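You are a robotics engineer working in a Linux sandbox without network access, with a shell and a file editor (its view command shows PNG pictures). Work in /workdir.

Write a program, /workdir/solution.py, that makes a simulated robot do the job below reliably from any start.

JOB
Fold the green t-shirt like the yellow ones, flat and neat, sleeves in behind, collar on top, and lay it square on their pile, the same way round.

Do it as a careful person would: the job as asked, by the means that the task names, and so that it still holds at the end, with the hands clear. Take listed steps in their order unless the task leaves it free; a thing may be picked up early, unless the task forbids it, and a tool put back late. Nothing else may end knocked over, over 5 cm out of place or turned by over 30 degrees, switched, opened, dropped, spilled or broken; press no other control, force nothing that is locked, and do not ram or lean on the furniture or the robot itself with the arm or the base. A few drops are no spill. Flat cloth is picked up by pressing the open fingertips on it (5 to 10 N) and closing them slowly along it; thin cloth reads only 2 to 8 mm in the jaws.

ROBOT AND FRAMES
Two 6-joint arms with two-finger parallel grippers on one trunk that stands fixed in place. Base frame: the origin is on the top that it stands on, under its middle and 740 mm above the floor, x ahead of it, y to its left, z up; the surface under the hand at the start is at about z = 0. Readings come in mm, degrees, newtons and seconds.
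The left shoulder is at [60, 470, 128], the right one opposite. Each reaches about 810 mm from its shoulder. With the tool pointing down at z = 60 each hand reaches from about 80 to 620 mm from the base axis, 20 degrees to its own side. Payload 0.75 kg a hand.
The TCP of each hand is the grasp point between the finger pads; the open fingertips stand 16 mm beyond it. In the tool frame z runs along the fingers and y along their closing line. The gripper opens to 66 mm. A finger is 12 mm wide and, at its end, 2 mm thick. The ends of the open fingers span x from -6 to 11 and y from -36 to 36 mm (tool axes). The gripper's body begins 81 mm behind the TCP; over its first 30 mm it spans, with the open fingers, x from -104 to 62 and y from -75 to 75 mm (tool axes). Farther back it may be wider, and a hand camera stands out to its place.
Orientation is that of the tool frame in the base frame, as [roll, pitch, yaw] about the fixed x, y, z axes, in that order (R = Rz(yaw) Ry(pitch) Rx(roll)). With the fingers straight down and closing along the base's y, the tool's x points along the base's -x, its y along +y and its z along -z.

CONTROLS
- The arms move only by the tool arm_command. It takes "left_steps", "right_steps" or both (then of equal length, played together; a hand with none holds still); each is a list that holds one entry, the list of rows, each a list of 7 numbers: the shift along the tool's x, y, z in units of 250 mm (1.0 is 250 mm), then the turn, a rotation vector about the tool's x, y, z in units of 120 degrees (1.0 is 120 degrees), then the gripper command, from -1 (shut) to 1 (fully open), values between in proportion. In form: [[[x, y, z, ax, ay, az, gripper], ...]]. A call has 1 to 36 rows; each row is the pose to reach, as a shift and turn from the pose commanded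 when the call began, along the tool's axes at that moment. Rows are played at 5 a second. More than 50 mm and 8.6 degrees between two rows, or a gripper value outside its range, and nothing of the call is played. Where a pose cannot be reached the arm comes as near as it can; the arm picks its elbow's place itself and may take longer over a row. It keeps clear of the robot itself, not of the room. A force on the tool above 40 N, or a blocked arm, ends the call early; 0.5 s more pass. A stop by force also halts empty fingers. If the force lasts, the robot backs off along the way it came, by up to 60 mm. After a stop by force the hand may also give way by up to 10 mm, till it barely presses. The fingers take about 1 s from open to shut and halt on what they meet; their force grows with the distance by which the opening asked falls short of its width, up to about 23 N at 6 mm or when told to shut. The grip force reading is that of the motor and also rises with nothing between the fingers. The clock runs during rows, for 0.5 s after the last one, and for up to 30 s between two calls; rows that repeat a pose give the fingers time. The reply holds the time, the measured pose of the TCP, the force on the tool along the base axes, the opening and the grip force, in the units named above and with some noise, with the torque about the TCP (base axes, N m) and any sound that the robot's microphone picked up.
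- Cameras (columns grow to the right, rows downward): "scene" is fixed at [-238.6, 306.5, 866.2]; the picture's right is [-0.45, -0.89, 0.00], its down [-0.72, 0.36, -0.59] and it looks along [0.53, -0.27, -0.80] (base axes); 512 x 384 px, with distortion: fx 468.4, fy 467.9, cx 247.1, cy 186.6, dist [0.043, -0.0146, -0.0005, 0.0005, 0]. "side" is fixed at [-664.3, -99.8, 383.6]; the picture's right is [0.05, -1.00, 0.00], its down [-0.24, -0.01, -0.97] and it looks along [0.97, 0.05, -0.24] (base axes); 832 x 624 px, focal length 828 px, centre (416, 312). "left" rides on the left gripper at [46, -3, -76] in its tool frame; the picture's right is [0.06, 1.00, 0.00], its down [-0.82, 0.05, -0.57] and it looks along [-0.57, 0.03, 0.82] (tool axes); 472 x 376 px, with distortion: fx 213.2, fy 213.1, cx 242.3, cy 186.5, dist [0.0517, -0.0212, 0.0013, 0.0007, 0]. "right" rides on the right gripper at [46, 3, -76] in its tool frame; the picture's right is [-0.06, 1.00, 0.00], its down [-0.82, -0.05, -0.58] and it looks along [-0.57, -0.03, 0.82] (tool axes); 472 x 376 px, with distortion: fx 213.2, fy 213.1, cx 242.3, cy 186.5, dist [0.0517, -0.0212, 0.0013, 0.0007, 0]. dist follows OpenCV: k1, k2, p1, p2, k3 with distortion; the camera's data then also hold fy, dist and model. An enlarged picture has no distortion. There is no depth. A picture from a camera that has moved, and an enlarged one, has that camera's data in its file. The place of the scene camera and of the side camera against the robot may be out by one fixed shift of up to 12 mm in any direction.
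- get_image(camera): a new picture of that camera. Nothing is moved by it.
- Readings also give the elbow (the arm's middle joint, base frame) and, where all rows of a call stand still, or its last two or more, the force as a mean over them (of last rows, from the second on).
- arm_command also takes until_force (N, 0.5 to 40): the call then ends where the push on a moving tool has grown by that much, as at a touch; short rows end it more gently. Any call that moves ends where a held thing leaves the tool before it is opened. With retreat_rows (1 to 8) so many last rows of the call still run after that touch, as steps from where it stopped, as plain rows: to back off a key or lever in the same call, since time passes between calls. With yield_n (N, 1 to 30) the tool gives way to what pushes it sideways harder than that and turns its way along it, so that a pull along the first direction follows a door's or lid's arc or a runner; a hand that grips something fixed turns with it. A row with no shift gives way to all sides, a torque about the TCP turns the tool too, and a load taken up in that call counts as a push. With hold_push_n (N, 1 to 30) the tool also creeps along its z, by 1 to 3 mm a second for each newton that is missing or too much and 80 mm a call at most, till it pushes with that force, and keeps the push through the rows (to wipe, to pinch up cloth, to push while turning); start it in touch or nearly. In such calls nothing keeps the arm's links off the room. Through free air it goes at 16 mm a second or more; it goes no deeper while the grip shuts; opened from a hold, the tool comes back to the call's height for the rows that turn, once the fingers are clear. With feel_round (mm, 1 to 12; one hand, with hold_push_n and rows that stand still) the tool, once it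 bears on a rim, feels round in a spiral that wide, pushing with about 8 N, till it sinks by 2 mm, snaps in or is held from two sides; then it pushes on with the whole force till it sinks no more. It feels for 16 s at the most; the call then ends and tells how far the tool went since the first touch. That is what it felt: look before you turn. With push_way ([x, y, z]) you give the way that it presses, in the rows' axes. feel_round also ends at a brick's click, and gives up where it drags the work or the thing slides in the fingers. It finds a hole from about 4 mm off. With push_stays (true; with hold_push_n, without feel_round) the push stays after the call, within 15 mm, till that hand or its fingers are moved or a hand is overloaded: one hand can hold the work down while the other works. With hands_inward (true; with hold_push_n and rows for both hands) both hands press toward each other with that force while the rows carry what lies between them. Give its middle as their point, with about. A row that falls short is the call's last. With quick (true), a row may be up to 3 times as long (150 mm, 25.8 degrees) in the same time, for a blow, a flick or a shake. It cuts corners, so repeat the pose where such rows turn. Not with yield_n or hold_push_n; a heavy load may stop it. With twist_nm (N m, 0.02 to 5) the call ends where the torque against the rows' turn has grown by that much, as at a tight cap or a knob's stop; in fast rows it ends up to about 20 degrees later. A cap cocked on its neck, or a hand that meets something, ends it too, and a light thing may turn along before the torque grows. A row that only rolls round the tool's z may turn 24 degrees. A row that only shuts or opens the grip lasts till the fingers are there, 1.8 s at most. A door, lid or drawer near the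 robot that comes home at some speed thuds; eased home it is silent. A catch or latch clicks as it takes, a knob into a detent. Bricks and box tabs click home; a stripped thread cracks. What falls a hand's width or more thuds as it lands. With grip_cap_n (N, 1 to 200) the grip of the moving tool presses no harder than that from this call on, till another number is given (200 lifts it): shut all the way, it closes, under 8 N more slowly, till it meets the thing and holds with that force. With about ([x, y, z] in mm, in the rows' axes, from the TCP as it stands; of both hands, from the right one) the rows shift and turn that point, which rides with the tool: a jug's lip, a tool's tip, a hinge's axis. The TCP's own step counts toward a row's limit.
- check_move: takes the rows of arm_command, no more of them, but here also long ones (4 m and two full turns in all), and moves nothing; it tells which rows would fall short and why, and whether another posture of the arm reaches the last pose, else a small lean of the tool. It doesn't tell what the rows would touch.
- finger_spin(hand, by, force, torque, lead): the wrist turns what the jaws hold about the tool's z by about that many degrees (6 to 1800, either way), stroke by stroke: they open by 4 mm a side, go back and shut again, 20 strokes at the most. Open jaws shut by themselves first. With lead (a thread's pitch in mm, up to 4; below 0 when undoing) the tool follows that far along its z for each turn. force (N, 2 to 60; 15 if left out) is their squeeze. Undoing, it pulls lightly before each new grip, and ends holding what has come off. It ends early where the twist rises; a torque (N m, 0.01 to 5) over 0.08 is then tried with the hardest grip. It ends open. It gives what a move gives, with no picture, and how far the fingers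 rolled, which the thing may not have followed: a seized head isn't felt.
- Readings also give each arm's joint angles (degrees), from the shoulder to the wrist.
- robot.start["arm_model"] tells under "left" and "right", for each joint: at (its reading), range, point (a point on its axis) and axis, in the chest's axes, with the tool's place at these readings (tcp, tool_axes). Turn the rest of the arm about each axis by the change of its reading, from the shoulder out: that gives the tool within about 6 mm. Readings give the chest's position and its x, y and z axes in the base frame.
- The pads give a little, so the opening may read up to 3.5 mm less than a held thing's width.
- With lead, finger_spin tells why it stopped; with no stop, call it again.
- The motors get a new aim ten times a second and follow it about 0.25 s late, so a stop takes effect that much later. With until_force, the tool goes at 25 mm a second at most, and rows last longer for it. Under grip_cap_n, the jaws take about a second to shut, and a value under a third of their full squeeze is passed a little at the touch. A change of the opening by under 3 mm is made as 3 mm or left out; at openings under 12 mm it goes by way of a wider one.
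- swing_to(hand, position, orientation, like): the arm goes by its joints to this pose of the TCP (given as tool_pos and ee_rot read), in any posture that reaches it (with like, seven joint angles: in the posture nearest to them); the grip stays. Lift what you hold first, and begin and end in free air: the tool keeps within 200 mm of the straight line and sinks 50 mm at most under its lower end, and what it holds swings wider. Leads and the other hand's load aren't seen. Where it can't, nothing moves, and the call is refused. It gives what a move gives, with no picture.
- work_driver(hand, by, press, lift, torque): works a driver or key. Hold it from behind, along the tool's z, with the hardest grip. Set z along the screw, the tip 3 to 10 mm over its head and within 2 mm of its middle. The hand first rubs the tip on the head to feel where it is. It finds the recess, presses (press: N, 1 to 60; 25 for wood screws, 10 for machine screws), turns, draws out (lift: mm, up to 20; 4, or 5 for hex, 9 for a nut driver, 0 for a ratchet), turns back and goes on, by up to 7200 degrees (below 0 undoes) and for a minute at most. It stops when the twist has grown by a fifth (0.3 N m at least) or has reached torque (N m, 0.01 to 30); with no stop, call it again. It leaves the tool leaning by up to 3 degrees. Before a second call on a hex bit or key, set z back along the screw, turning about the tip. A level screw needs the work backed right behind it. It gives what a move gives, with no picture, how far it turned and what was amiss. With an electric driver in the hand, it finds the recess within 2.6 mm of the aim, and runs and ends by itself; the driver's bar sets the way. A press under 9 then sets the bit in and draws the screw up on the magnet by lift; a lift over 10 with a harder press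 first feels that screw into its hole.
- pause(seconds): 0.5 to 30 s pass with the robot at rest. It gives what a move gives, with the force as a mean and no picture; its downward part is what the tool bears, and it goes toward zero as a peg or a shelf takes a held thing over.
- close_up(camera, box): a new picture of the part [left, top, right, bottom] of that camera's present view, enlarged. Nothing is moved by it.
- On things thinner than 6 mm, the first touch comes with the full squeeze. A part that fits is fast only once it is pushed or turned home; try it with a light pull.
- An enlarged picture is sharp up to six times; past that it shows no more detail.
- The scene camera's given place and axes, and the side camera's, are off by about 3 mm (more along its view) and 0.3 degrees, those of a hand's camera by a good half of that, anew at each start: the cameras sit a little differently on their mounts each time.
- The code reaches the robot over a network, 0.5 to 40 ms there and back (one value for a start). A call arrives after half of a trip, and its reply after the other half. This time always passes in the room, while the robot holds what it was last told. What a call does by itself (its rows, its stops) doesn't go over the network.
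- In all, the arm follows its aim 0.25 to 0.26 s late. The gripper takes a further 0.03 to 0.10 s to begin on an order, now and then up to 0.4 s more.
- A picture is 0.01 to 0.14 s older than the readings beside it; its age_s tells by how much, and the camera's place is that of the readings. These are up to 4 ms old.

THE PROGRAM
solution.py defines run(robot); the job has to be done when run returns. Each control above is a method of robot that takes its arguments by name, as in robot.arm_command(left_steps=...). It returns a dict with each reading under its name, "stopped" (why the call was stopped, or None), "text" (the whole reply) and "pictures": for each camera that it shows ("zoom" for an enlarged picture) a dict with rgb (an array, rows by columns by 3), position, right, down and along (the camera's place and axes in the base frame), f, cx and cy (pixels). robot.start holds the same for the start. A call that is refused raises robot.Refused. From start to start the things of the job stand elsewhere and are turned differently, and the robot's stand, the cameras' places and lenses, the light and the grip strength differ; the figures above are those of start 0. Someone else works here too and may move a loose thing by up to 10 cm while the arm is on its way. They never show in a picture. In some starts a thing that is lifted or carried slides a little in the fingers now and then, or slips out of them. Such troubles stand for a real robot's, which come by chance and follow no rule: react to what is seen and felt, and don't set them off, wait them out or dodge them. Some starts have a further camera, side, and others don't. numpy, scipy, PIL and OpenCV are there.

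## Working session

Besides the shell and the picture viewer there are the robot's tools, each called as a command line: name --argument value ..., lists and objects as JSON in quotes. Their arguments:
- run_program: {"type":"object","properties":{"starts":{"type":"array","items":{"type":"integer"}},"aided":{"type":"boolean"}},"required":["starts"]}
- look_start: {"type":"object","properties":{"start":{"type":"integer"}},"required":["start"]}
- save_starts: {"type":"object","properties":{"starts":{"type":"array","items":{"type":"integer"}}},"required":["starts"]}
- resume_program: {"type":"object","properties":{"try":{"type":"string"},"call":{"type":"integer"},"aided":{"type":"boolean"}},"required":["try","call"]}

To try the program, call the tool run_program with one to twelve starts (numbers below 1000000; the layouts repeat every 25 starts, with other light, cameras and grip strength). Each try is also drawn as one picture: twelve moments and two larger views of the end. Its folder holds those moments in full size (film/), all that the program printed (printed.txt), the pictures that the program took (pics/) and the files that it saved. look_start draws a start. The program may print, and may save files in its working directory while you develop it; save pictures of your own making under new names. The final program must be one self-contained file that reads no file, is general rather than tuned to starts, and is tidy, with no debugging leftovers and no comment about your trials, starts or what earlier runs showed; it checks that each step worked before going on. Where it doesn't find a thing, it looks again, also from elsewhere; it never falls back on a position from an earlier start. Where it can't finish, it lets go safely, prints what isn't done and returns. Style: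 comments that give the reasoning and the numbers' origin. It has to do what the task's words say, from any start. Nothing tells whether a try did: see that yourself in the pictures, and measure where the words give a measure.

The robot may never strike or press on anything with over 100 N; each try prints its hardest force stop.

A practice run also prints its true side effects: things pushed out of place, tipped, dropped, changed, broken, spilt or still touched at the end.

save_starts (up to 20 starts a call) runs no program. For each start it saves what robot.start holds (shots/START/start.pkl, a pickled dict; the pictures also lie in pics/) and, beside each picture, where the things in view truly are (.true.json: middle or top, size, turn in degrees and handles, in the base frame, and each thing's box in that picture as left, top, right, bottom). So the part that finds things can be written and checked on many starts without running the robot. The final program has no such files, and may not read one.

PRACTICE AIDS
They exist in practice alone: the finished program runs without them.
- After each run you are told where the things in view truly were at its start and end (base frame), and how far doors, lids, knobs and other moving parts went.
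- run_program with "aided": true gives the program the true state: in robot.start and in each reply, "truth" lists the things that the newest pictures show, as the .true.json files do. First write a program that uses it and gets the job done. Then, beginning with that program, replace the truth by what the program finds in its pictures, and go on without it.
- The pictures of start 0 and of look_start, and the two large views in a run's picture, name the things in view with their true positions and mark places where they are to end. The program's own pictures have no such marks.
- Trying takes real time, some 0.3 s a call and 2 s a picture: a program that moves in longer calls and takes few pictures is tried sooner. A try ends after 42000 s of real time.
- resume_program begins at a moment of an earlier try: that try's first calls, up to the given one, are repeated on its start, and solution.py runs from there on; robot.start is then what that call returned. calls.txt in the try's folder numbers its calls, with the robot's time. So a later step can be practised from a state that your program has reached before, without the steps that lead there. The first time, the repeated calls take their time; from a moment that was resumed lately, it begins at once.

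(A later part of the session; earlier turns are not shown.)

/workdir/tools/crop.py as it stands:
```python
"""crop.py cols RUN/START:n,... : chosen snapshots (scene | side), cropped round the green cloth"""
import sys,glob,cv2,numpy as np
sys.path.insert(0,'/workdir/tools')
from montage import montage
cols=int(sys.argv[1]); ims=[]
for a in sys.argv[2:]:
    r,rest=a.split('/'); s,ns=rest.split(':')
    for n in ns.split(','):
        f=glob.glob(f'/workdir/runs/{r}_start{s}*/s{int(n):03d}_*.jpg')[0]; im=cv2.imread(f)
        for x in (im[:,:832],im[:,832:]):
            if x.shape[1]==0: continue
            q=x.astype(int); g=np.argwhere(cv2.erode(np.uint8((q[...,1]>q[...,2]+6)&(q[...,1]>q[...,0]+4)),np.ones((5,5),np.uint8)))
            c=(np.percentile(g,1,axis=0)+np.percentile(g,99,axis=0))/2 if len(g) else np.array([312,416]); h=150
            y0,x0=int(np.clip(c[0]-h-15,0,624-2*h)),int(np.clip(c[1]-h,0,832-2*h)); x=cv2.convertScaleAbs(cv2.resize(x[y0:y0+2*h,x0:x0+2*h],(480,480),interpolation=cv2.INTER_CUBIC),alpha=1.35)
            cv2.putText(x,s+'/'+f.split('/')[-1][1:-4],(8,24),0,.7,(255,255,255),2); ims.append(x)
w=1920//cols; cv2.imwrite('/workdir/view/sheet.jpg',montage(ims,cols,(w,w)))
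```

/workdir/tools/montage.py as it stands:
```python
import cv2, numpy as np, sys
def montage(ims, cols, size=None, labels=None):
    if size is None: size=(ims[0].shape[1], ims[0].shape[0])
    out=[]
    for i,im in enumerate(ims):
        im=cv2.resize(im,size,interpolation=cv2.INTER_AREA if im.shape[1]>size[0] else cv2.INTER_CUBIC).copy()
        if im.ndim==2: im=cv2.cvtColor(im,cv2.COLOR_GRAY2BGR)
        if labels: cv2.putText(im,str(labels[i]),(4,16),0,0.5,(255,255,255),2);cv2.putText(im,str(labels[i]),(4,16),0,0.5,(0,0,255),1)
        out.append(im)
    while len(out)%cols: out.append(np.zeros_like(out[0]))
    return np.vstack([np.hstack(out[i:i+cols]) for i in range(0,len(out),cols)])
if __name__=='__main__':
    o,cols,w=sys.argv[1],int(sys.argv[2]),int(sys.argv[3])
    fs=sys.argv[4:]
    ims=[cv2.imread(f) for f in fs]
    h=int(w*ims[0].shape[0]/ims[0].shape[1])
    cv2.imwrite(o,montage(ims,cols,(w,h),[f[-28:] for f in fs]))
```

View /workdir/view/stages0.jpg

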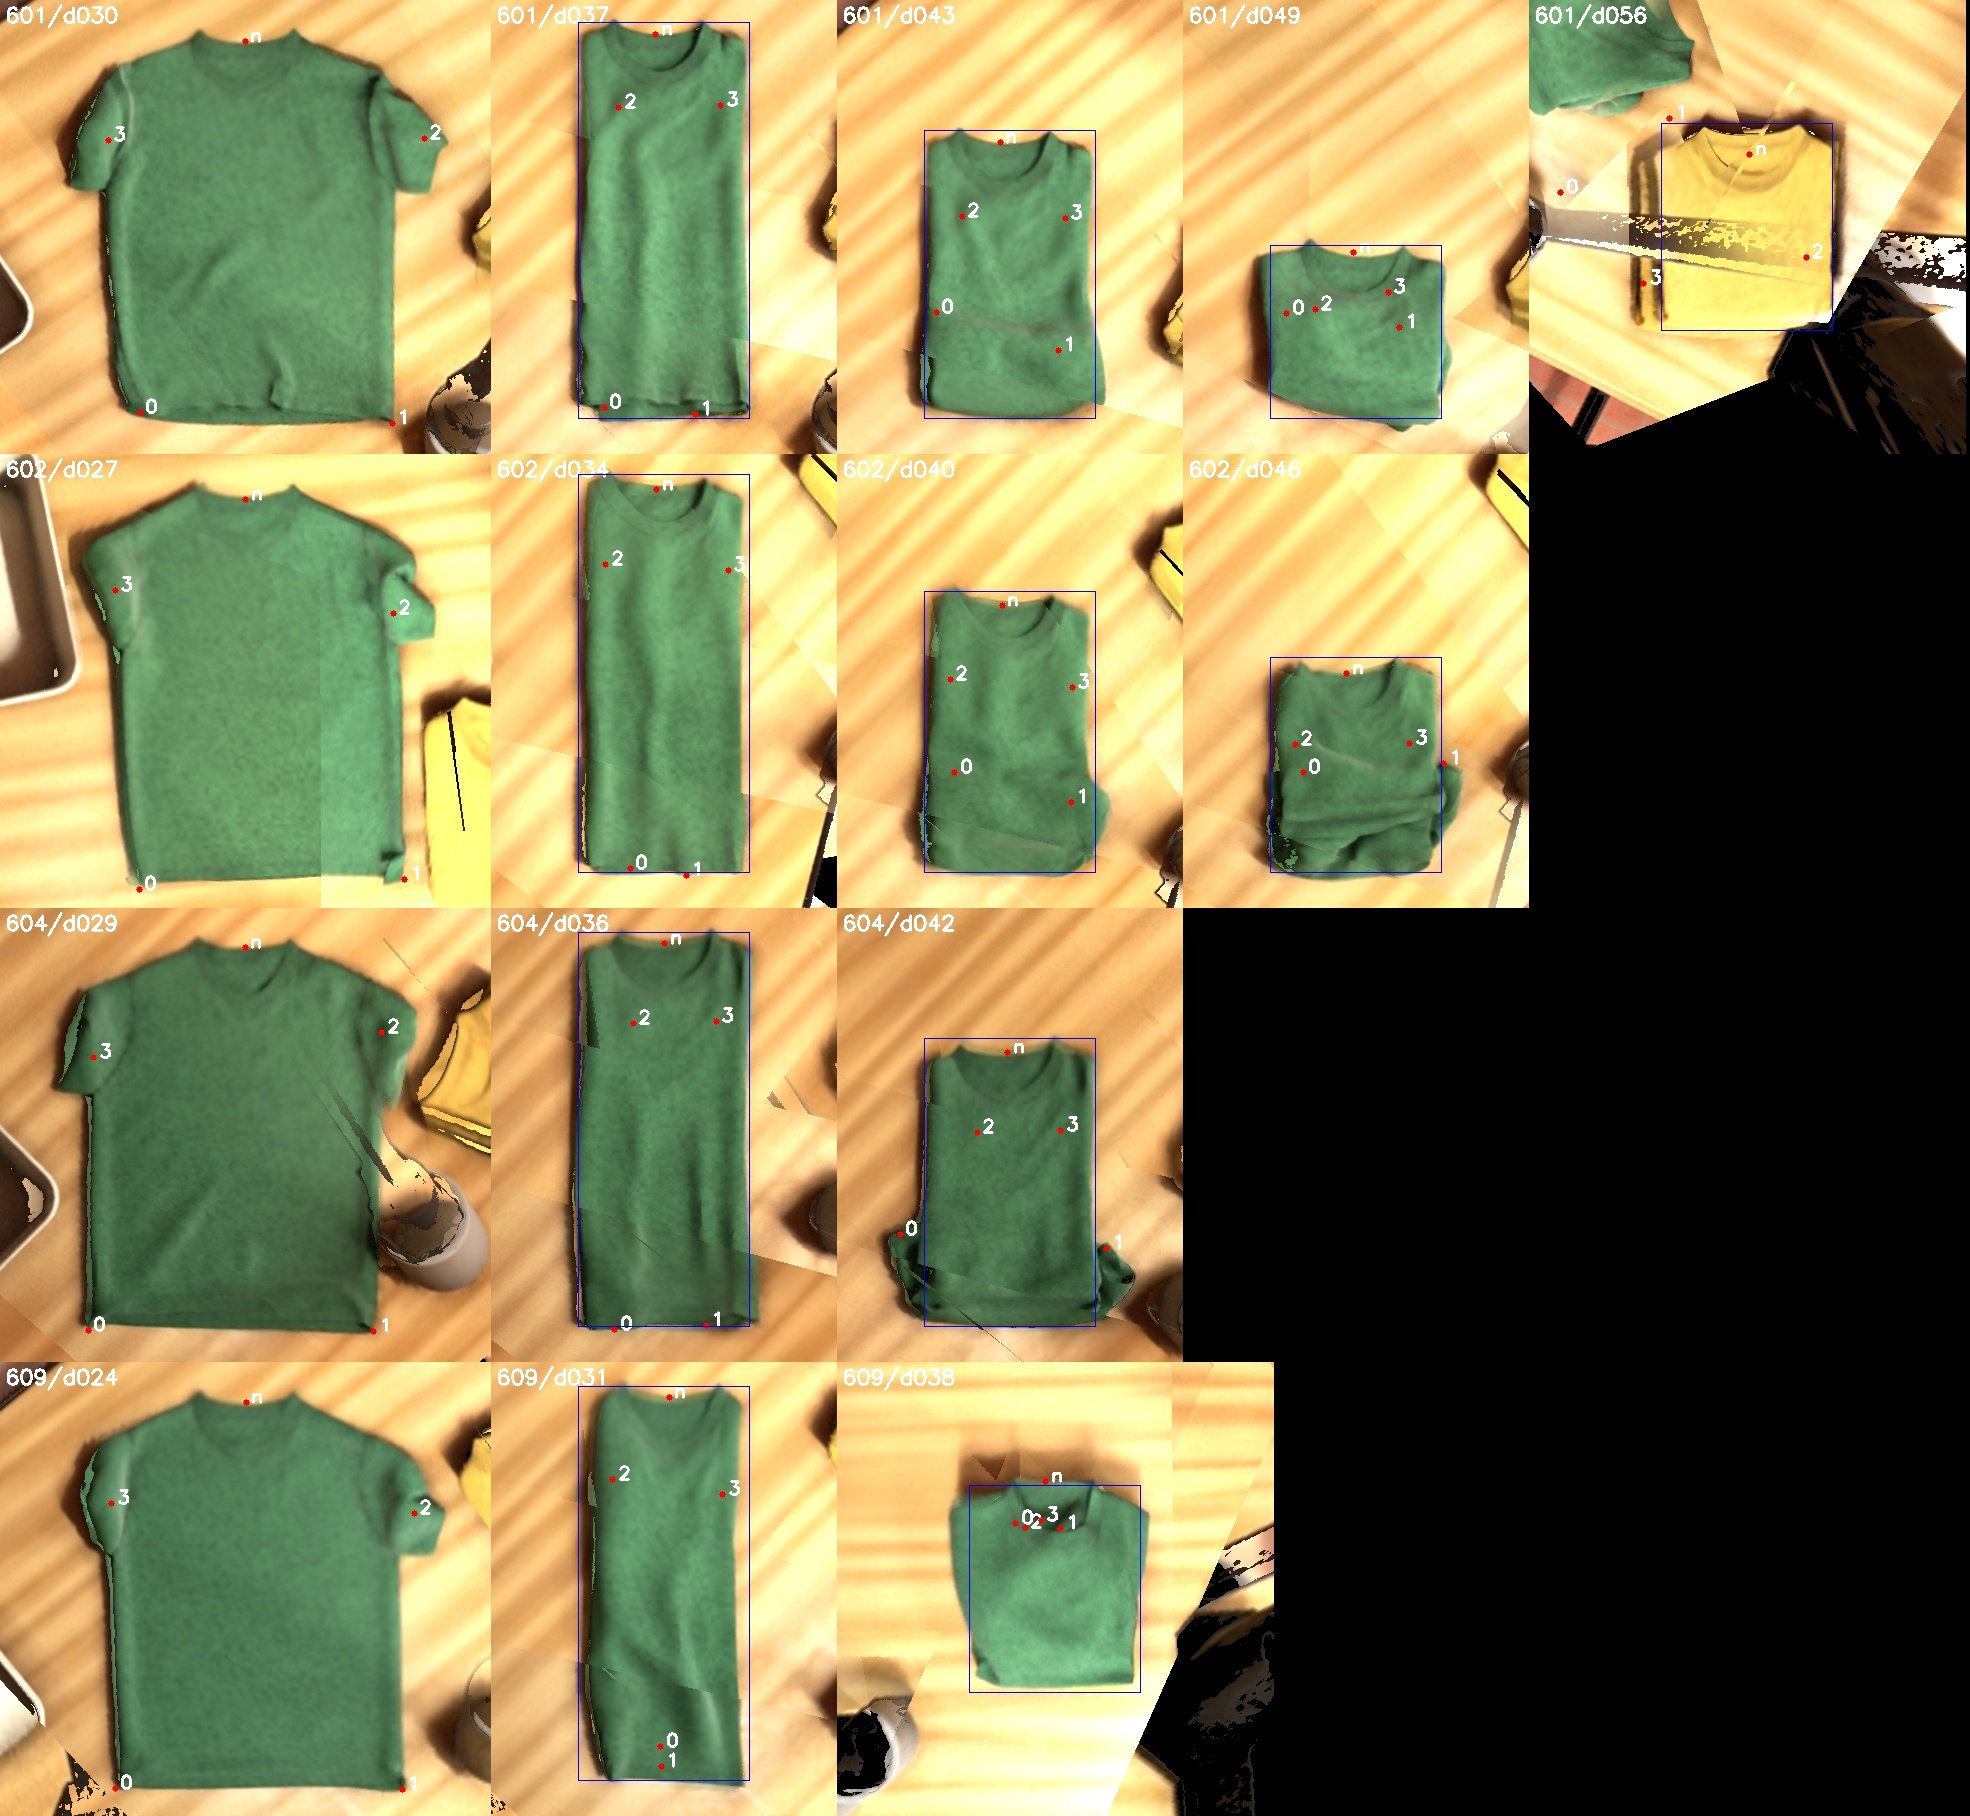

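View /workdir/view/stages1.jpg

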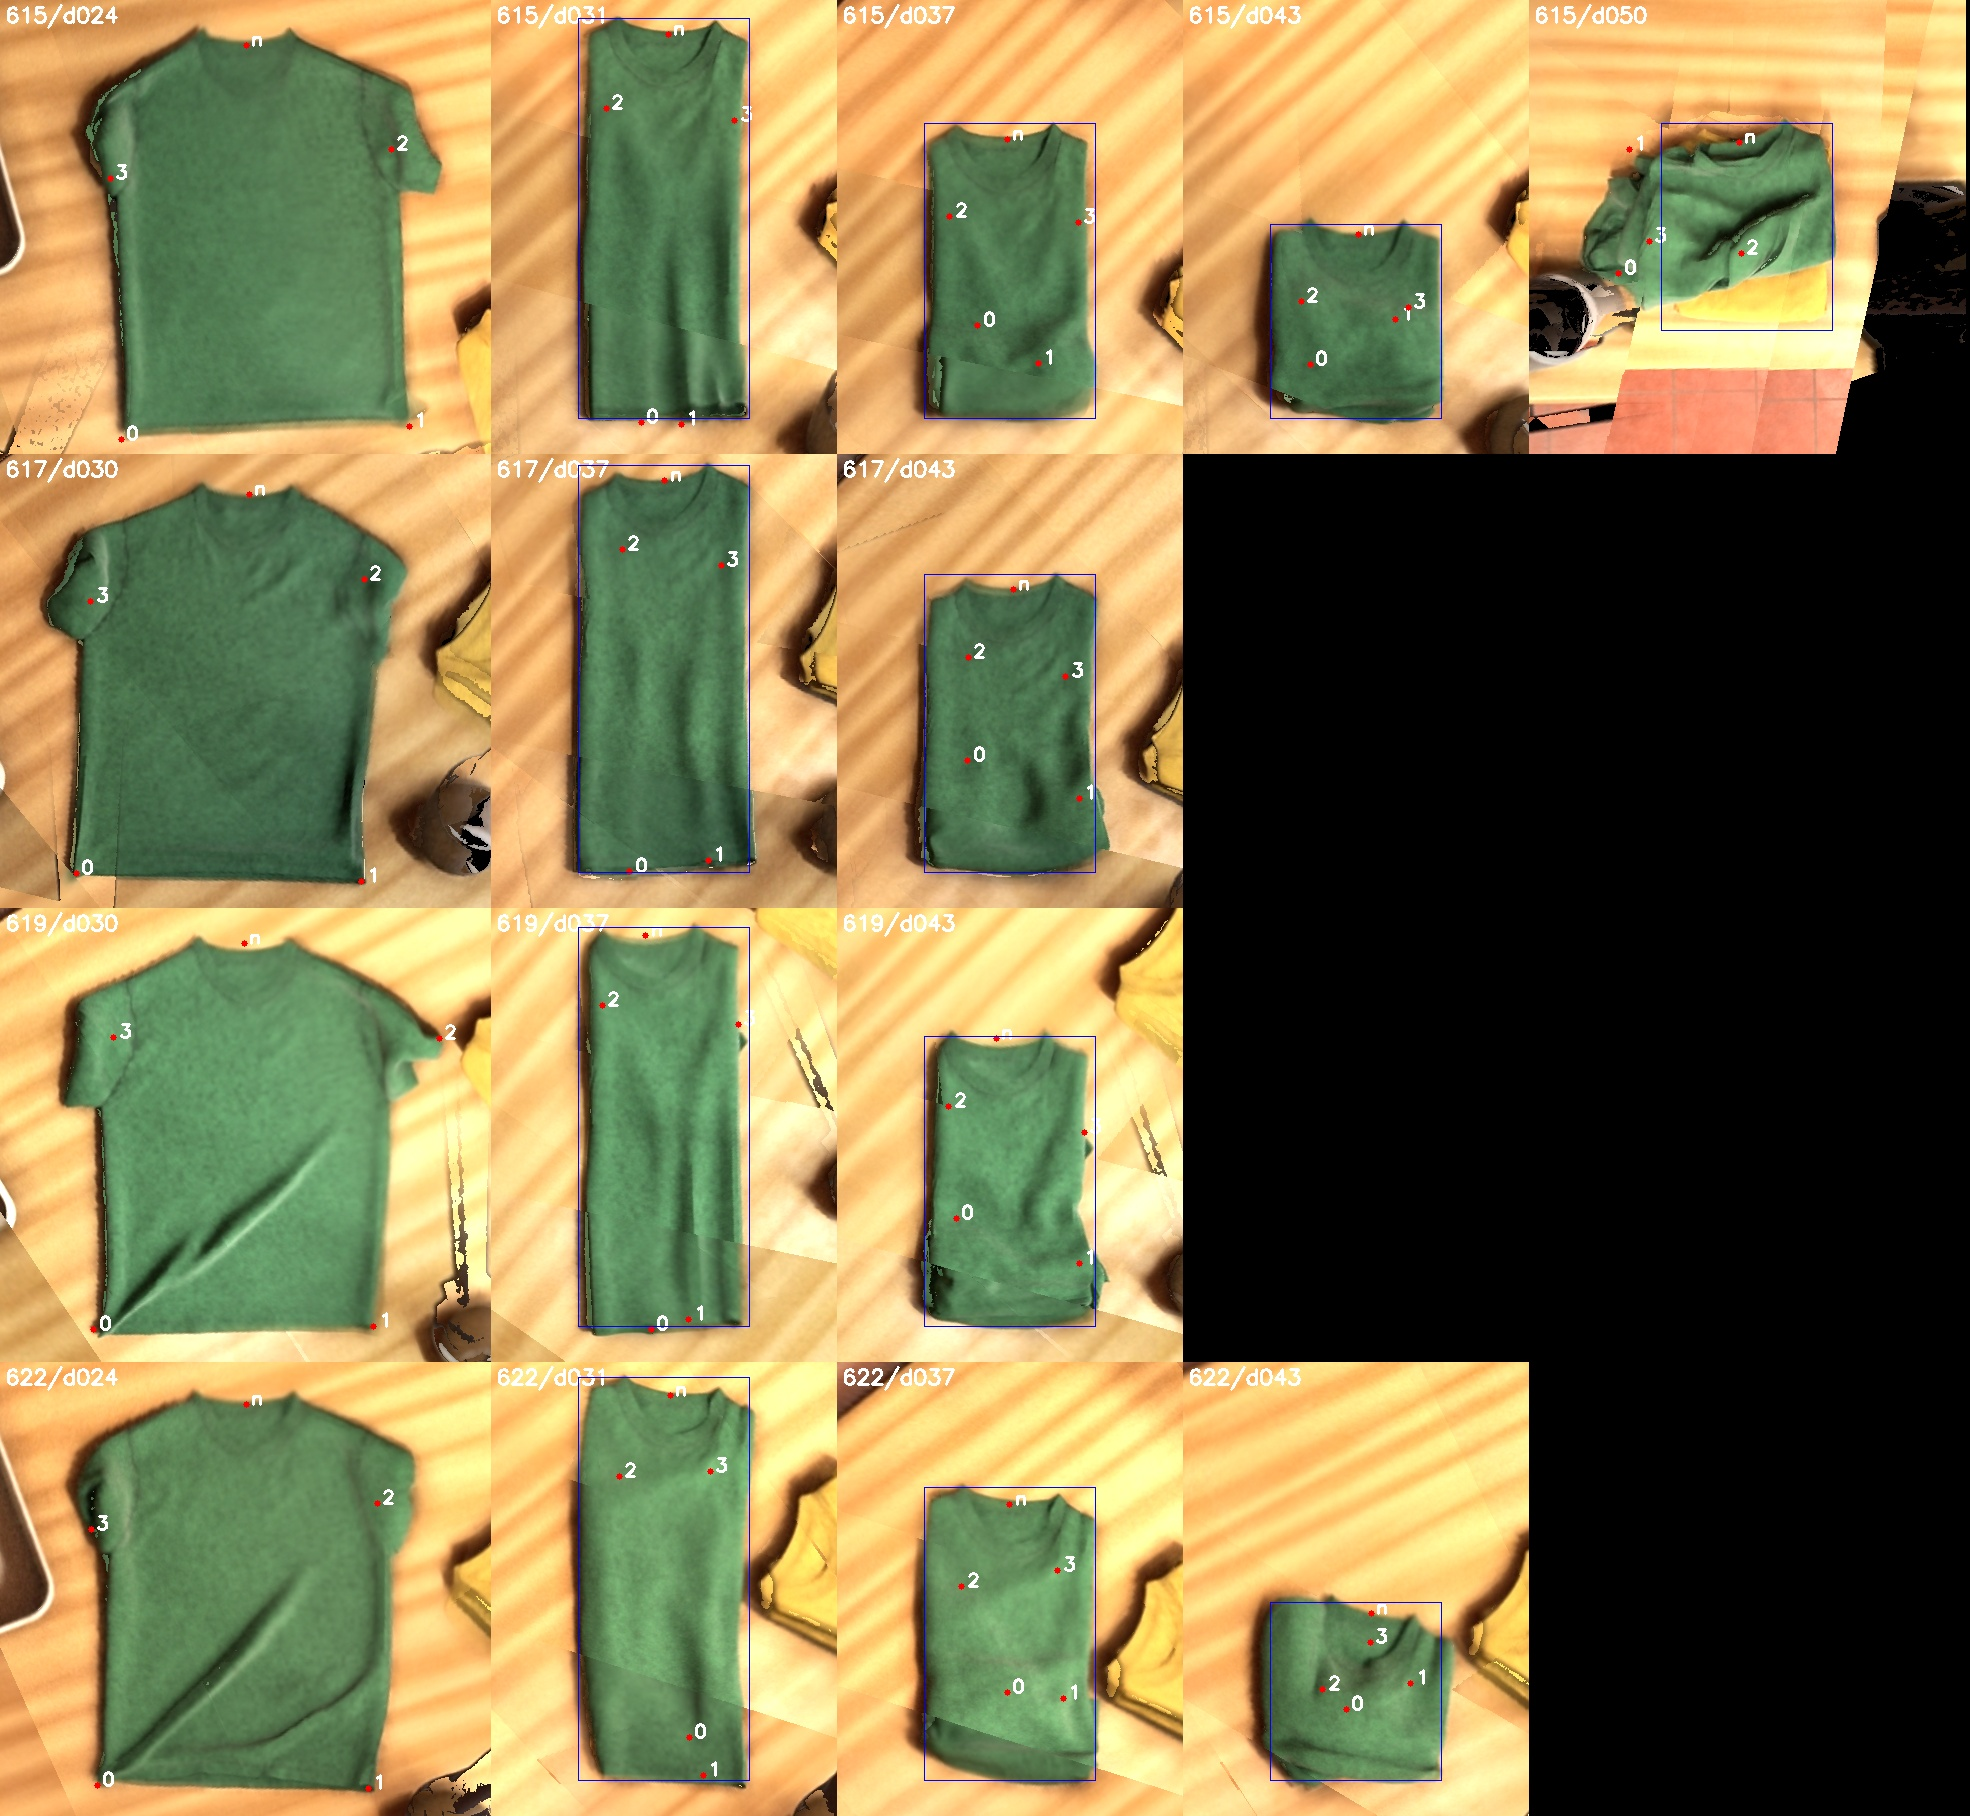

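```bash
cd /workdir; ls runs/016_start609 | grep '^s0' | tr '\n' ' '; sed -n '/> stack/,$p' runs/016_start609/log.txt | cut -c1-210; python3 tools/crop.py 4 016/609:33,35,36,37,38,39 2>&1 | tail -1
```

```text
s003_nip.jpg s005_trail.jpg s006_trail.jpg s007_nip.jpg s009_carry.jpg s010_lay_doubled.jpg s011_release.jpg s013_nip.jpg s015_carry.jpg s016_lay_doubled.jpg s017_release.jpg s019_nip.jpg s021_carry.jpg s022_lay_by_hem.jpg s023_release.jpg s025_nip.jpg s027_carry.jpg s028_fold_sides.jpg s029_fold_sides.jpg s030_release.jpg s032_nip.jpg s034_stack.jpg s035_carry.jpg s036_stack.jpg s037_release.jpg s039_end.jpg > stack (Strip([122. 236.],-45.1,L433 W158 stray8)) t=191 real=4901
  > look_at_pile () t=191 real=4901
    #157 t=193.8 rows 8 real 5 r [ 131. -301.  318.] w 65.8 g 0.1 Fz 3 
    #159 t=195.3 rows 5 real 5 r [ 171. -215.  316.] w 65.8 g 0.0 Fz -4 
    #161 t=197.3 rows 7 real 5 r [ 379. -301.  348.] w 65.8 g 0.0 Fz -8 
  < look_at_pile (View,View,View)
  > take_edges (Strip([122. 236.],-45.1,L433 W158 stray8),201.0,10.0,14.0,90.0,34.0) t=197 real=4921
    > pinch ({left:fn,right:fn},34.0,10.0,0.0) t=197 real=4921
      #163 t=202.4 rows 17 real 13 l [330. 154. 144.] w 65.8 g 0.0 Fz 2 r [194.  13. 139.] w 65.8 g 0.1 Fz -0 
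      > nip ({left:P([311. 139.   0.],y45,l[-7. -7.]),right:P([219.  48.   0.],y45,l[14. 14.])},5.0,18.0) t=202 real=4938
        #166 t=204.8 rows 4 real 17 l [318. 143.  33.] w 32.8 g 0.1 Fz 3 r [221.  40.  31.] w 35.9 g 0.0 Fz 3 
        #167 t=205.9 rows 3 real 39 l [316. 139.  16.] w 33.0 g 0.5 Fz 12 r [222.  42.  18.] w 32.8 g 0.1 Fz 11 
        #168 t=209.0 rows 6 real 133 l [312. 143.  32.] w 3.4 g 18.2 Fz -4 r [218.  34.  24.] w 3.6 g 19.2 Fz -5 
        SNAP 32 nip corners [[156, 205, 2], [142, 215, 2], [386, 53, 5], [290, -23, 1]] neck [405, -54, 2] open 0.45 top 37.0
        POSES {left:P([308. 137.  36.],y45,l[-7. -7.]),right:P([217.  48.  39.],y45,l[14. 14.])} TIPS [308. 142.  20.] [219.  40.  12.]
  < take_edges fn
  > guide ({left:[356.  99. 251.],right:[254.  -1. 251.]}) t=209 real=5133
    #171 t=211.3 rows 8 real 92 l [358.  95. 262.] w 3.4 g 19.0 Fz -6 r [251.  -2. 238.] w 3.6 g 19.3 Fz -3 
    SNAP 34 stack corners [[326, 127, 72], [309, 115, 70], [376, 76, 99], [310, 58, 83]] neck [362, 38, 27] open 0.14 top 263.0
    POSES {left:P([356.  99. 251.],y45,l[0. 0.]),right:P([254.  -1. 251.],y45,l[24. 18.])} TIPS [355.  98. 248.] [255.   4. 228.]
  > carry ({left:[ 340. -184.  286.],right:[ 328. -327.  286.]}) t=211 real=5229
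    > guide ({left:[355.  72. 263.],right:[261. -35. 263.]},{left:[352.   4. 277.],right:[ 278. -119.  277.]},{left:[346. -95. 284.],right:[ 304. -233.  284.]},{left:[ 340. -184.  286.],right:[ 328. -327.  286.
      #174 t=214.8 rows 12 real 146 l [ 330. -177.  284.] w 3.4 g 18.0 Fz -3 r [ 323. -324.  298.] w 3.6 g 18.9 Fz 4 
      SNAP 35 carry corners [[306, -207, 97], [300, -232, 105], [353, -215, 126], [331, -257, 119]] neck [371, -247, 65] open 0.14 top 294.0
      POSES {left:P([ 340. -184.  286.],y73,l[ 24. -55.]),right:P([ 328. -327.  286.],y86,l[13.  7.])} TIPS [ 340. -185.  275.] [ 327. -323.  283.]
  > guide ({left:[ 105. -164.   67.],right:[  93. -307.   67.]},{left:[  75. -162.   59.],right:[  63. -305.   59.]}) t=215 real=5378
    #177 t=218.9 rows 17 real 237 l [  84. -161.   58.] w 3.4 g 17.3 Fz 7 r [  69. -306.   77.] w 3.6 g 19.3 Fz 4 
    SNAP 36 stack corners [[242, -202, 43], [232, -250, 46], [236, -210, 58], [242, -229, 50]] neck [286, -237, 45] open 0.28 top 87.0
    POSES {left:P([  75. -162.   59.],y51,l[  0. -15.]),right:P([  63. -305.   59.],y86,l[-13.   8.])} TIPS [  86. -161.   44.] [  68. -306.   59.]
  > release (left,right) t=219 real=5619
    #180 t=220.9 rows 5 real 106 l [  68. -150.   77.] w 30.4 g 0.0 Fz -4 r [  64. -311.  109.] w 29.6 g 0.2 Fz -5 
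    SNAP 37 release corners [[241, -201, 43], [232, -250, 46], [236, -211, 57], [242, -229, 50]] neck [285, -237, 45] open 0.29 top 88.0
    POSES {left:P([  67. -154.   99.],y51,l[  0. -15.]),right:P([  64. -308.   99.],y86,l[-13.   8.])} TIPS [  70. -150.   63.] [  65. -311.   92.]
> inspect () t=221 real=5729
  #183 t=225.7 rows 21 real 17 l [382. 298. 342.] w 65.8 g 0.0 Fz -7 r [ 378. -299.  346.] w 65.5 g 0.0 Fz -7 
  #187 t=227.2 rows 5 real 5 l [388. 242. 354.] w 65.8 g 0.2 Fz 6 r [ 384. -244.  360.] w 65.5 g 0.0 Fz 7 
  > look_at_pile () t=227 real=5756
    #190 t=229.4 rows 8 real 7 r [ 131. -302.  316.] w 65.5 g 0.1 Fz 3 
    #192 t=230.9 rows 5 real 4 r [ 168. -216.  316.] w 65.5 g 0.2 Fz -5 
    #194 t=233.1 rows 8 real 8 r [ 374. -300.  346.] w 65.5 g 0.0 Fz -7 
  < look_at_pile (View,View,View)
SNAP 39 end corners [[241, -201, 43], [232, -250, 46], [236, -211, 57], [242, -229, 50]] neck [285, -237, 45] open 0.29 top 88.0
PILE {'top': np.float64(35.0), 'heading': -4.763648986816406, 'middle': array([ 163., -239.]), 'length': np.float64(219.0410763029554), 'width': np.float64(180.65560969243572)} {'name': 'folded yellow t-shirt',
END 233.1 5781.0757348537445 {'name': 'green t-shirt', 'centre': [167.0, -224.0, 59.0], 'corners': [[242.0, -347.0, 46.0], [270.0, -141.0, 68.0], [80.0, -145.0, 48.0], [58.0, -314.0, 53.0]], 'top_z': 88.0, 'own
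IndexError: list index out of range
```

```bash
cd /workdir; python3 tools/crop.py 4 016/609:30,32,34,35,36,39; ls runs/016_start609/pics | tail -12 | tr '\n' ' '
```

```text
203_right.json 203_right.png 205_right.json 205_right.png 207_right.json 207_right.png 209_scene.json 209_scene.png 210_scene.json 210_scene.png 211_side.json 211_side.png 
```

View /workdir/view/sheet.jpg

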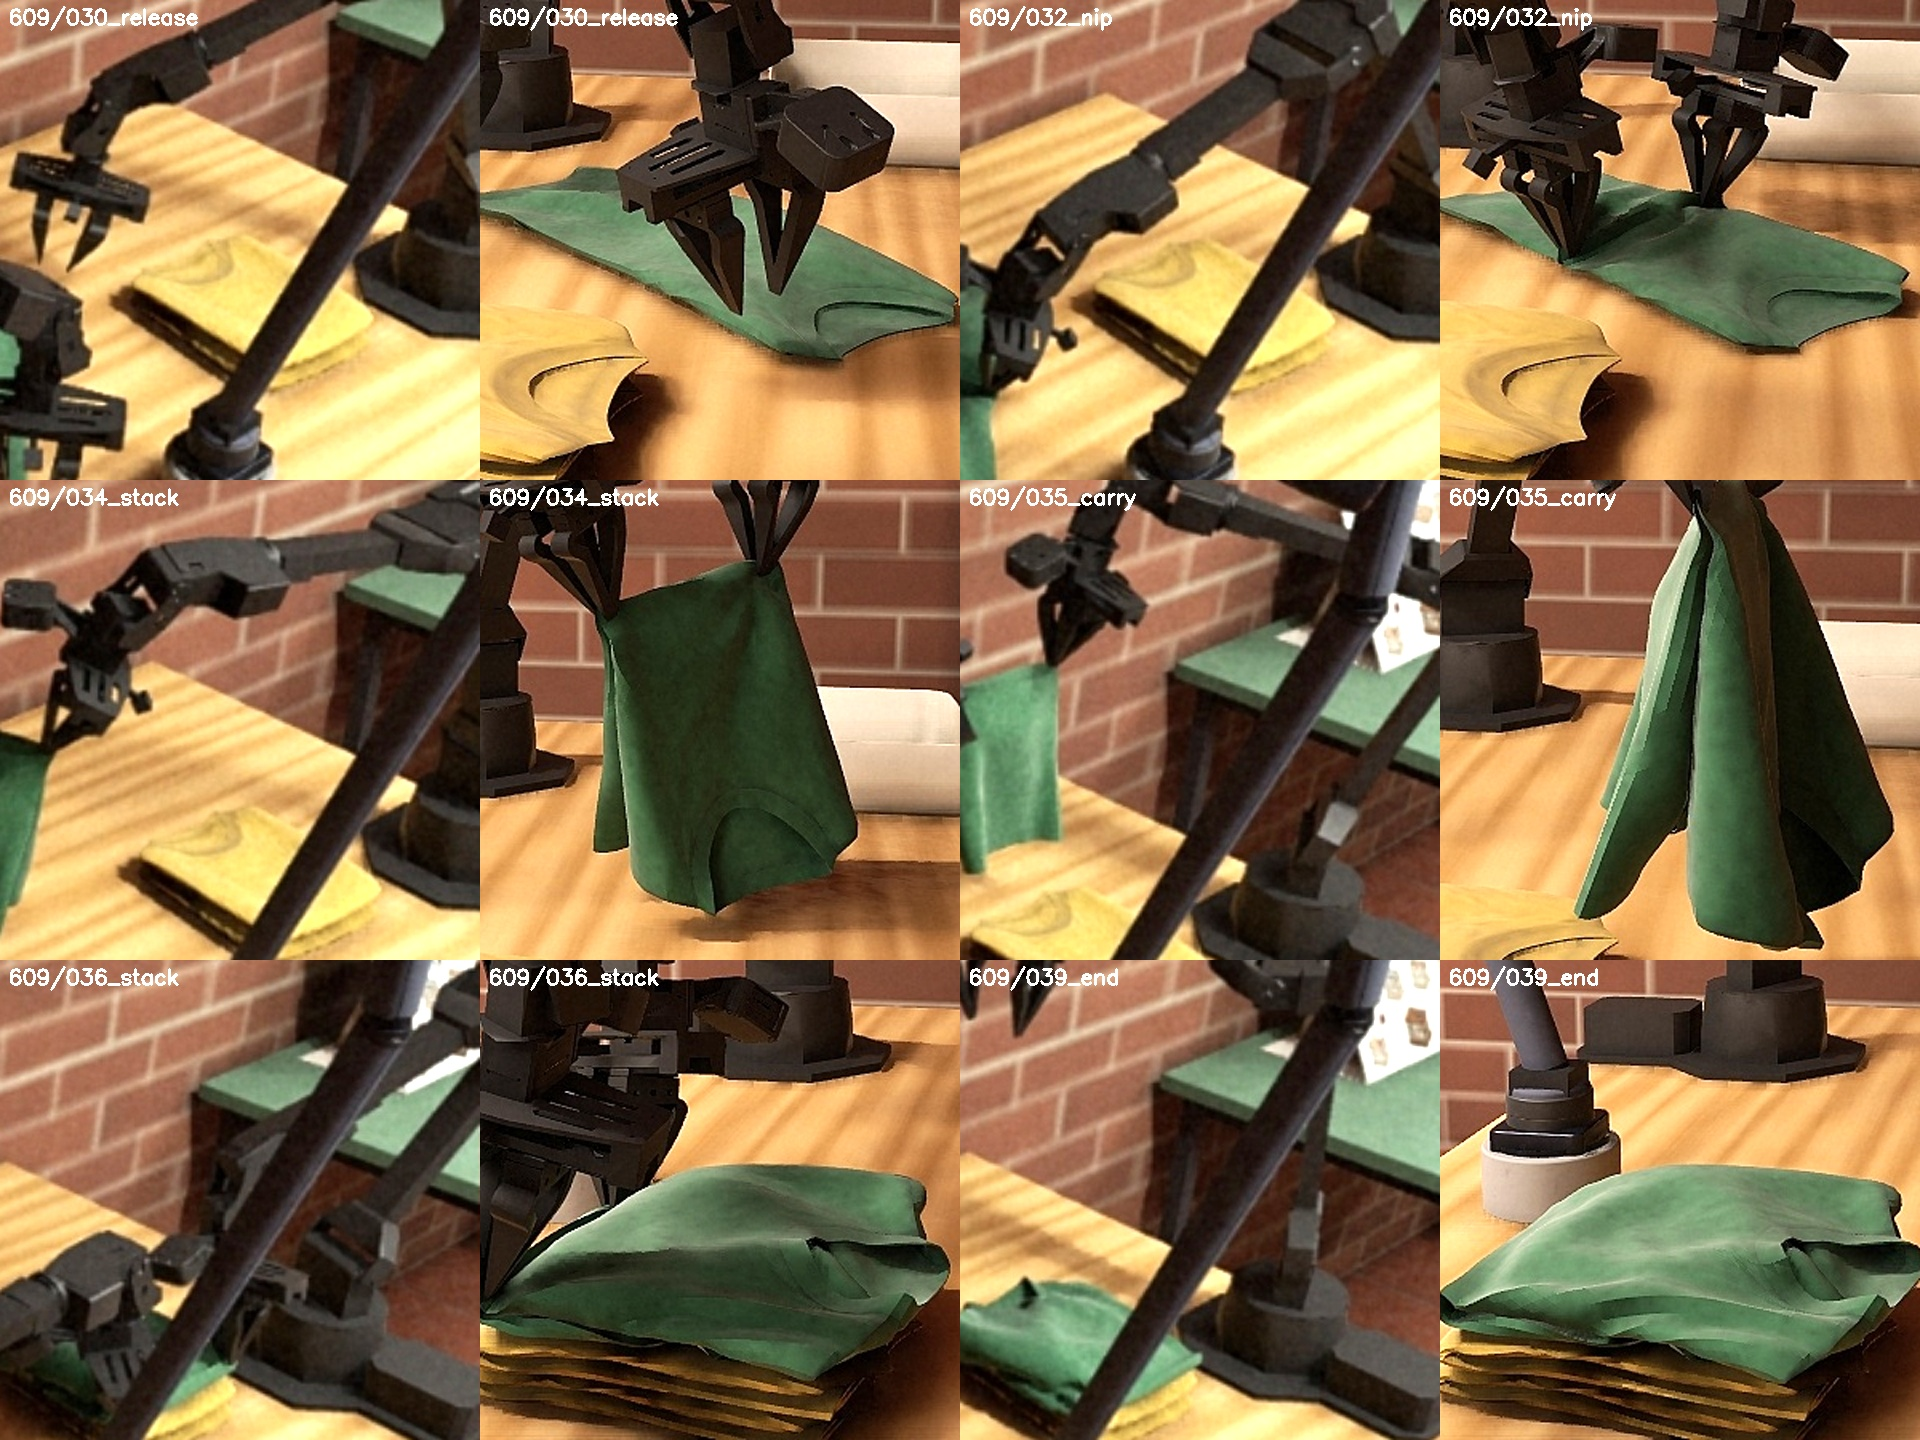

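View /workdir/runs/016_start609/film.png

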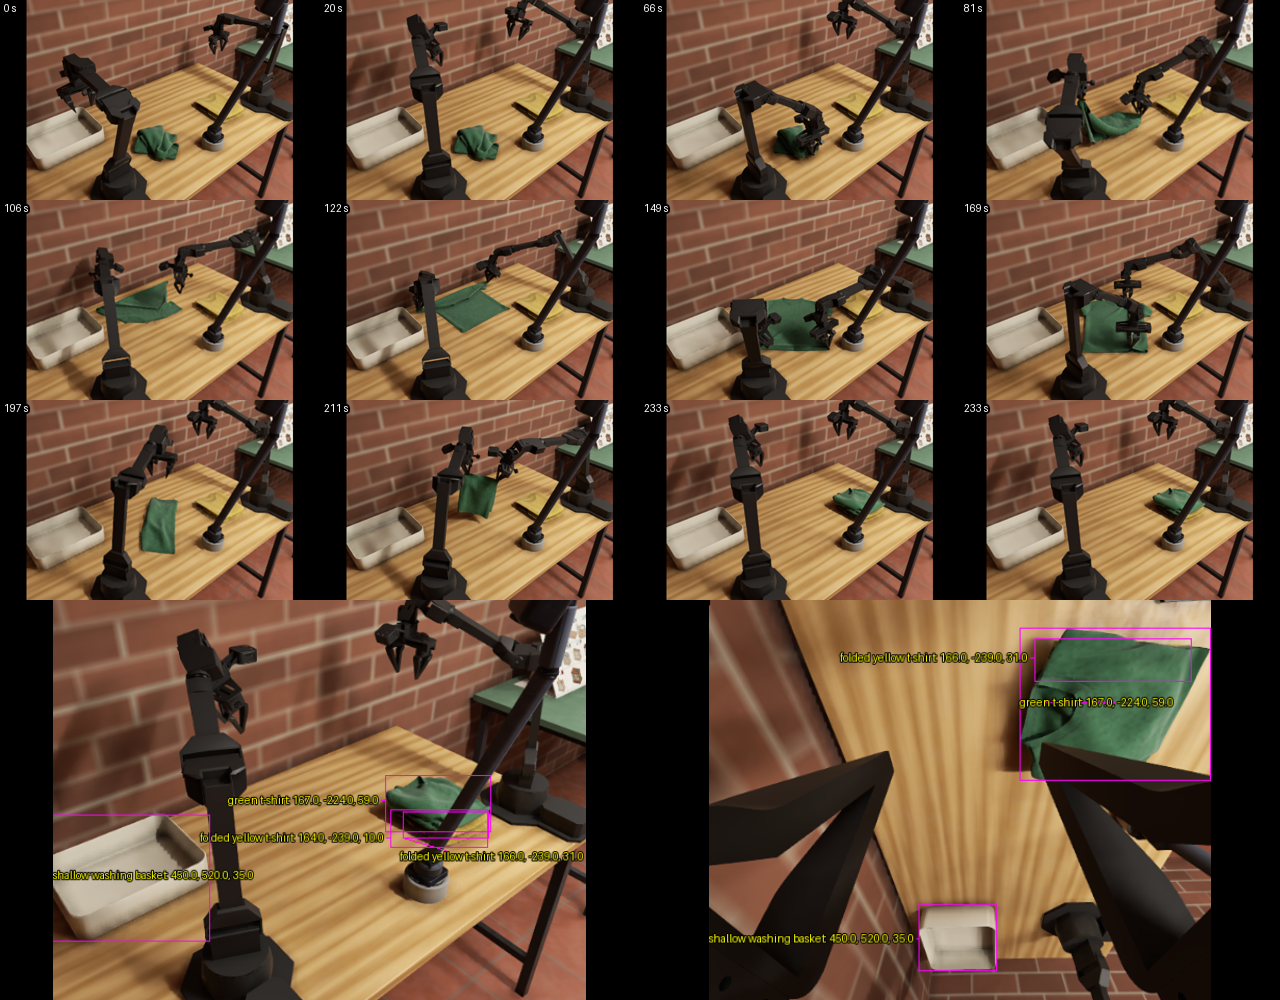

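```bash
cd /workdir; cat dev/var4.py; which gcc cc clang g++ tcc rustc go 2>/dev/null; python3 -c "import numba" 2>&1 | tail -1; grep -H "VARIANT\|> stack" runs/014_start*/log.txt | cut -c1-130 | sed 's/runs.014_//'; for r in 015 016; do grep -H "> fold_in_half\|^> stack.*L4" runs/${r}_start*/log.txt | cut -c1-120; done; cat tools/top.py | head -30
```

```text
# ---- aided stand-ins and variants
_seen_front = Folder.front_up
def _front_up(self, neck):
    _seen_front(self, neck); self.views = [v for v in self.views if v not in self.zooms]; c = neck.own(np.array(DEV['truth']['own_corners'])[:, :2])
    up = c[3, 1] > c[2, 1]; log('FRONT UP', up); return up
Folder.front_up = _front_up
CAP = 6300
STARTS = [405, 406, 407, 408, 409, 411, 412, 415, 416, 418, 420, 421]
def variant():
    global CLOSING, PEEL, EDGE_IN, TAUT, SLEEVES, AGAIN, HEM_FIRST
    k = STARTS.index(START) if START in STARTS else int(os.environ.get('K', 0))
    CLOSING = (90., 90., 0.)[k % 3]; PEEL = (0., 110.)[k % 2]; EDGE_IN = (17., 17., 30., 30.)[k % 4]
    TAUT = (15., 25., 35., 25.)[k % 4]; SLEEVES = k in (1, 4, 7, 10); AGAIN = k in (4, 10, 2, 5); HEM_FIRST = k % 2 == 0
    log('VARIANT', CLOSING, PEEL, EDGE_IN, 'taut', TAUT, 'sleeves', SLEEVES, 'again', AGAIN, 'hem first', HEM_FIRST)
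_enlarged = Skills.enlarged
def _safe_enlarged(self, *a):
    try: return _enlarged(self, *a)
    except TimeUp: raise
    except Exception as e: log('ZOOM FAILED', repr(e)); return []
Skills.enlarged = _safe_enlarged
ModuleNotFoundError: No module named 'numba'
start405/log.txt:VARIANT 90.0 0.0 17.0 taut 15.0 sleeves False again False hem first True
start405/log.txt:> stack (Lie([108. 291.],-55.5,m0.0)) t=187 real=4568
start406/log.txt:VARIANT 90.0 110.0 17.0 taut 25.0 sleeves True again False hem first False
start407/log.txt:VARIANT 0.0 0.0 30.0 taut 35.0 sleeves False again True hem first True
start408/log.txt:VARIANT 90.0 110.0 30.0 taut 25.0 sleeves False again False hem first False
start408/log.txt:> stack (Lie([126. 312.],-57.5,m0.0)) t=169 real=3452
start409/log.txt:VARIANT 90.0 0.0 17.0 taut 15.0 sleeves True again True hem first True
start409/log.txt:> stack (Lie([113. 289.],-55.7,m0.0)) t=237 real=4544
start411/log.txt:VARIANT 0.0 110.0 17.0 taut 25.0 sleeves False again True hem first False
start411/log.txt:> stack (Lie([190. 131.],-45.0,m0.0)) t=277 real=5268
start412/log.txt:VARIANT 90.0 0.0 30.0 taut 35.0 sleeves False again False hem first True
start412/log.txt:> stack (Lie([103. 303.],-55.8,m0.0)) t=230 real=5212
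start415/log.txt:VARIANT 90.0 110.0 30.0 taut 25.0 sleeves True again False hem first False
start416/log.txt:VARIANT 0.0 0.0 17.0 taut 15.0 sleeves False again False hem first True
start416/log.txt:> stack (Lie([127. 293.],-61.2,m0.0)) t=185 real=4314
start418/log.txt:VARIANT 90.0 110.0 17.0 taut 25.0 sleeves False again False hem first False
start418/log.txt:> stack (Lie([134. 279.],-55.9,m0.0)) t=207 real=4961
start420/log.txt:VARIANT 90.0 0.0 30.0 taut 35.0 sleeves True again True hem first True
start421/log.txt:VARIANT 0.0 110.0 30.0 taut 25.0 sleeves False again False hem first False
runs/015_start505/log.txt:> fold_in_half (Strip([ 75. 193.],-38.8,L433 W183 stray596)) t=189 real=3820
runs/015_start506/log.txt:> fold_in_half (Strip([113. 266.],-51.4,L434 W195 stray5)) t=202 real=4283
runs/015_start507/log.txt:> fold_in_half (Strip([ 93. 197.],-39.4,L433 W202 stray7)) t=262 real=5809
runs/015_start508/log.txt:> fold_in_half (Strip([113. 262.],-50.9,L432 W184 stray5)) t=187 real=3998
runs/015_start510/log.txt:> fold_in_half (Strip([107. 291.],-51.4,L430 W193 stray7)) t=192 real=3622
runs/015_start511/log.txt:> fold_in_half (Strip([ 93. 198.],-38.9,L432 W201 stray10)) t=226 real=4587
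runs/015_start512/log.txt:> fold_in_half (Strip([116. 269.],-50.3,L434 W198 stray4)) t=193 real=3497
runs/015_start514/log.txt:> fold_in_half (Strip([110. 270.],-50.8,L427 W170 stray8)) t=181 real=3827
runs/015_start518/log.txt:> fold_in_half (Strip([ 92. 198.],-39.8,L430 W204 stray3)) t=293 real=5778
runs/015_start521/log.txt:> fold_in_half (Strip([107. 265.],-51.2,L438 W197 stray7)) t=194 real=3566
runs/016_start601/log.txt:> fold_in_half (Strip([168. 136.],-45.4,L435 W178 stray4)) t=225 real=5582
runs/016_start602/log.txt:> fold_in_half (Strip([ 95. 259.],-49.0,L437 W169 stray5)) t=220 real=5857
runs/016_start604/log.txt:> fold_in_half (Strip([ 89. 238.],-48.4,L433 W186 stray10)) t=222 real=6463
runs/016_start609/log.txt:> stack (Strip([122. 236.],-45.1,L433 W158 stray8)) t=191 real=4901
runs/016_start615/log.txt:> fold_in_half (Strip([162. 128.],-44.1,L440 W169 stray7)) t=196 real=4654
runs/016_start617/log.txt:> fold_in_half (Strip([139. 184.],-49.6,L447 W183 stray9)) t=223 real=6331
runs/016_start619/log.txt:> fold_in_half (Strip([ 85. 273.],-51.1,L439 W166 stray10)) t=214 real=6456
runs/016_start622/log.txt:> fold_in_half (Strip([178. 104.],-39.1,L443 W175 stray12)) t=198 real=5032
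"""top.py out cols files...: fused top views of dumps, with the true corners."""
import sys; sys.path.insert(0,'/workdir/tools')
from rec import *
import os
load_src(globals())
from montage import montage
def ortho(views,xs,ys,z=4,power=3):
    grid=plane(xs,ys,z); tot=0; W=1e-30
    for v in views:
        rgb,seen=v.sample(grid); b=rgb.max(-1); robot=(b<30)|((b<110)&(saturation(rgb)<.3))|(rgb[...,2]>rgb[...,1]); seen&=~(robot&(greenness(rgb)<.5))
        ray=grid-np.float32(v.pos); f2=(ray*ray).sum(-1); w=seen*np.float64(v.focal[0]**2*ray[...,2]**4/f2**3)**power; tot=tot+w[...,None]*rgb; W=W+w
    return np.uint8(np.clip(tot/W[...,None]*1.25,0,255))
def draw(f,res=1.3,box=eval(os.environ.get("BOX","(20,700,-400,420)"))):
    d=pickle.load(open(f,'rb')); views=[v for v in undump(View,d["views"]) if not os.environ.get("NOSCENE") or v.camera!="scene"]; xs,ys=np.arange(box[1],box[0],-res),np.arange(box[3],box[2],-res)
    im=ortho(views,xs,ys)[...,::-1].copy(); px=lambda p:tuple(np.int32([(box[3]-p[1])/res,(box[1]-p[0])/res]).tolist())
    t=d['truth']
    if t:
        for i,c in enumerate(t['own_corners']+[t['neck']]): cv2.circle(im,px(c),3,(0,0,255),-1); cv2.putText(im,'0123n'[i],px(np.add(c[:2],(0,-6))),0,.6,(255,255,255),2)
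    cv2.putText(im,f.split('start')[-1][:-4],(5,22),0,.7,(255,255,255),2); return im
if __name__=='__main__':
    ims=[draw(f) for f in sys.argv[3:]]; c=int(sys.argv[2]); w=min(1900//c,900); cv2.imwrite(sys.argv[1],montage(ims,c,(w,w*ims[0].shape[0]//ims[0].shape[1])))
```

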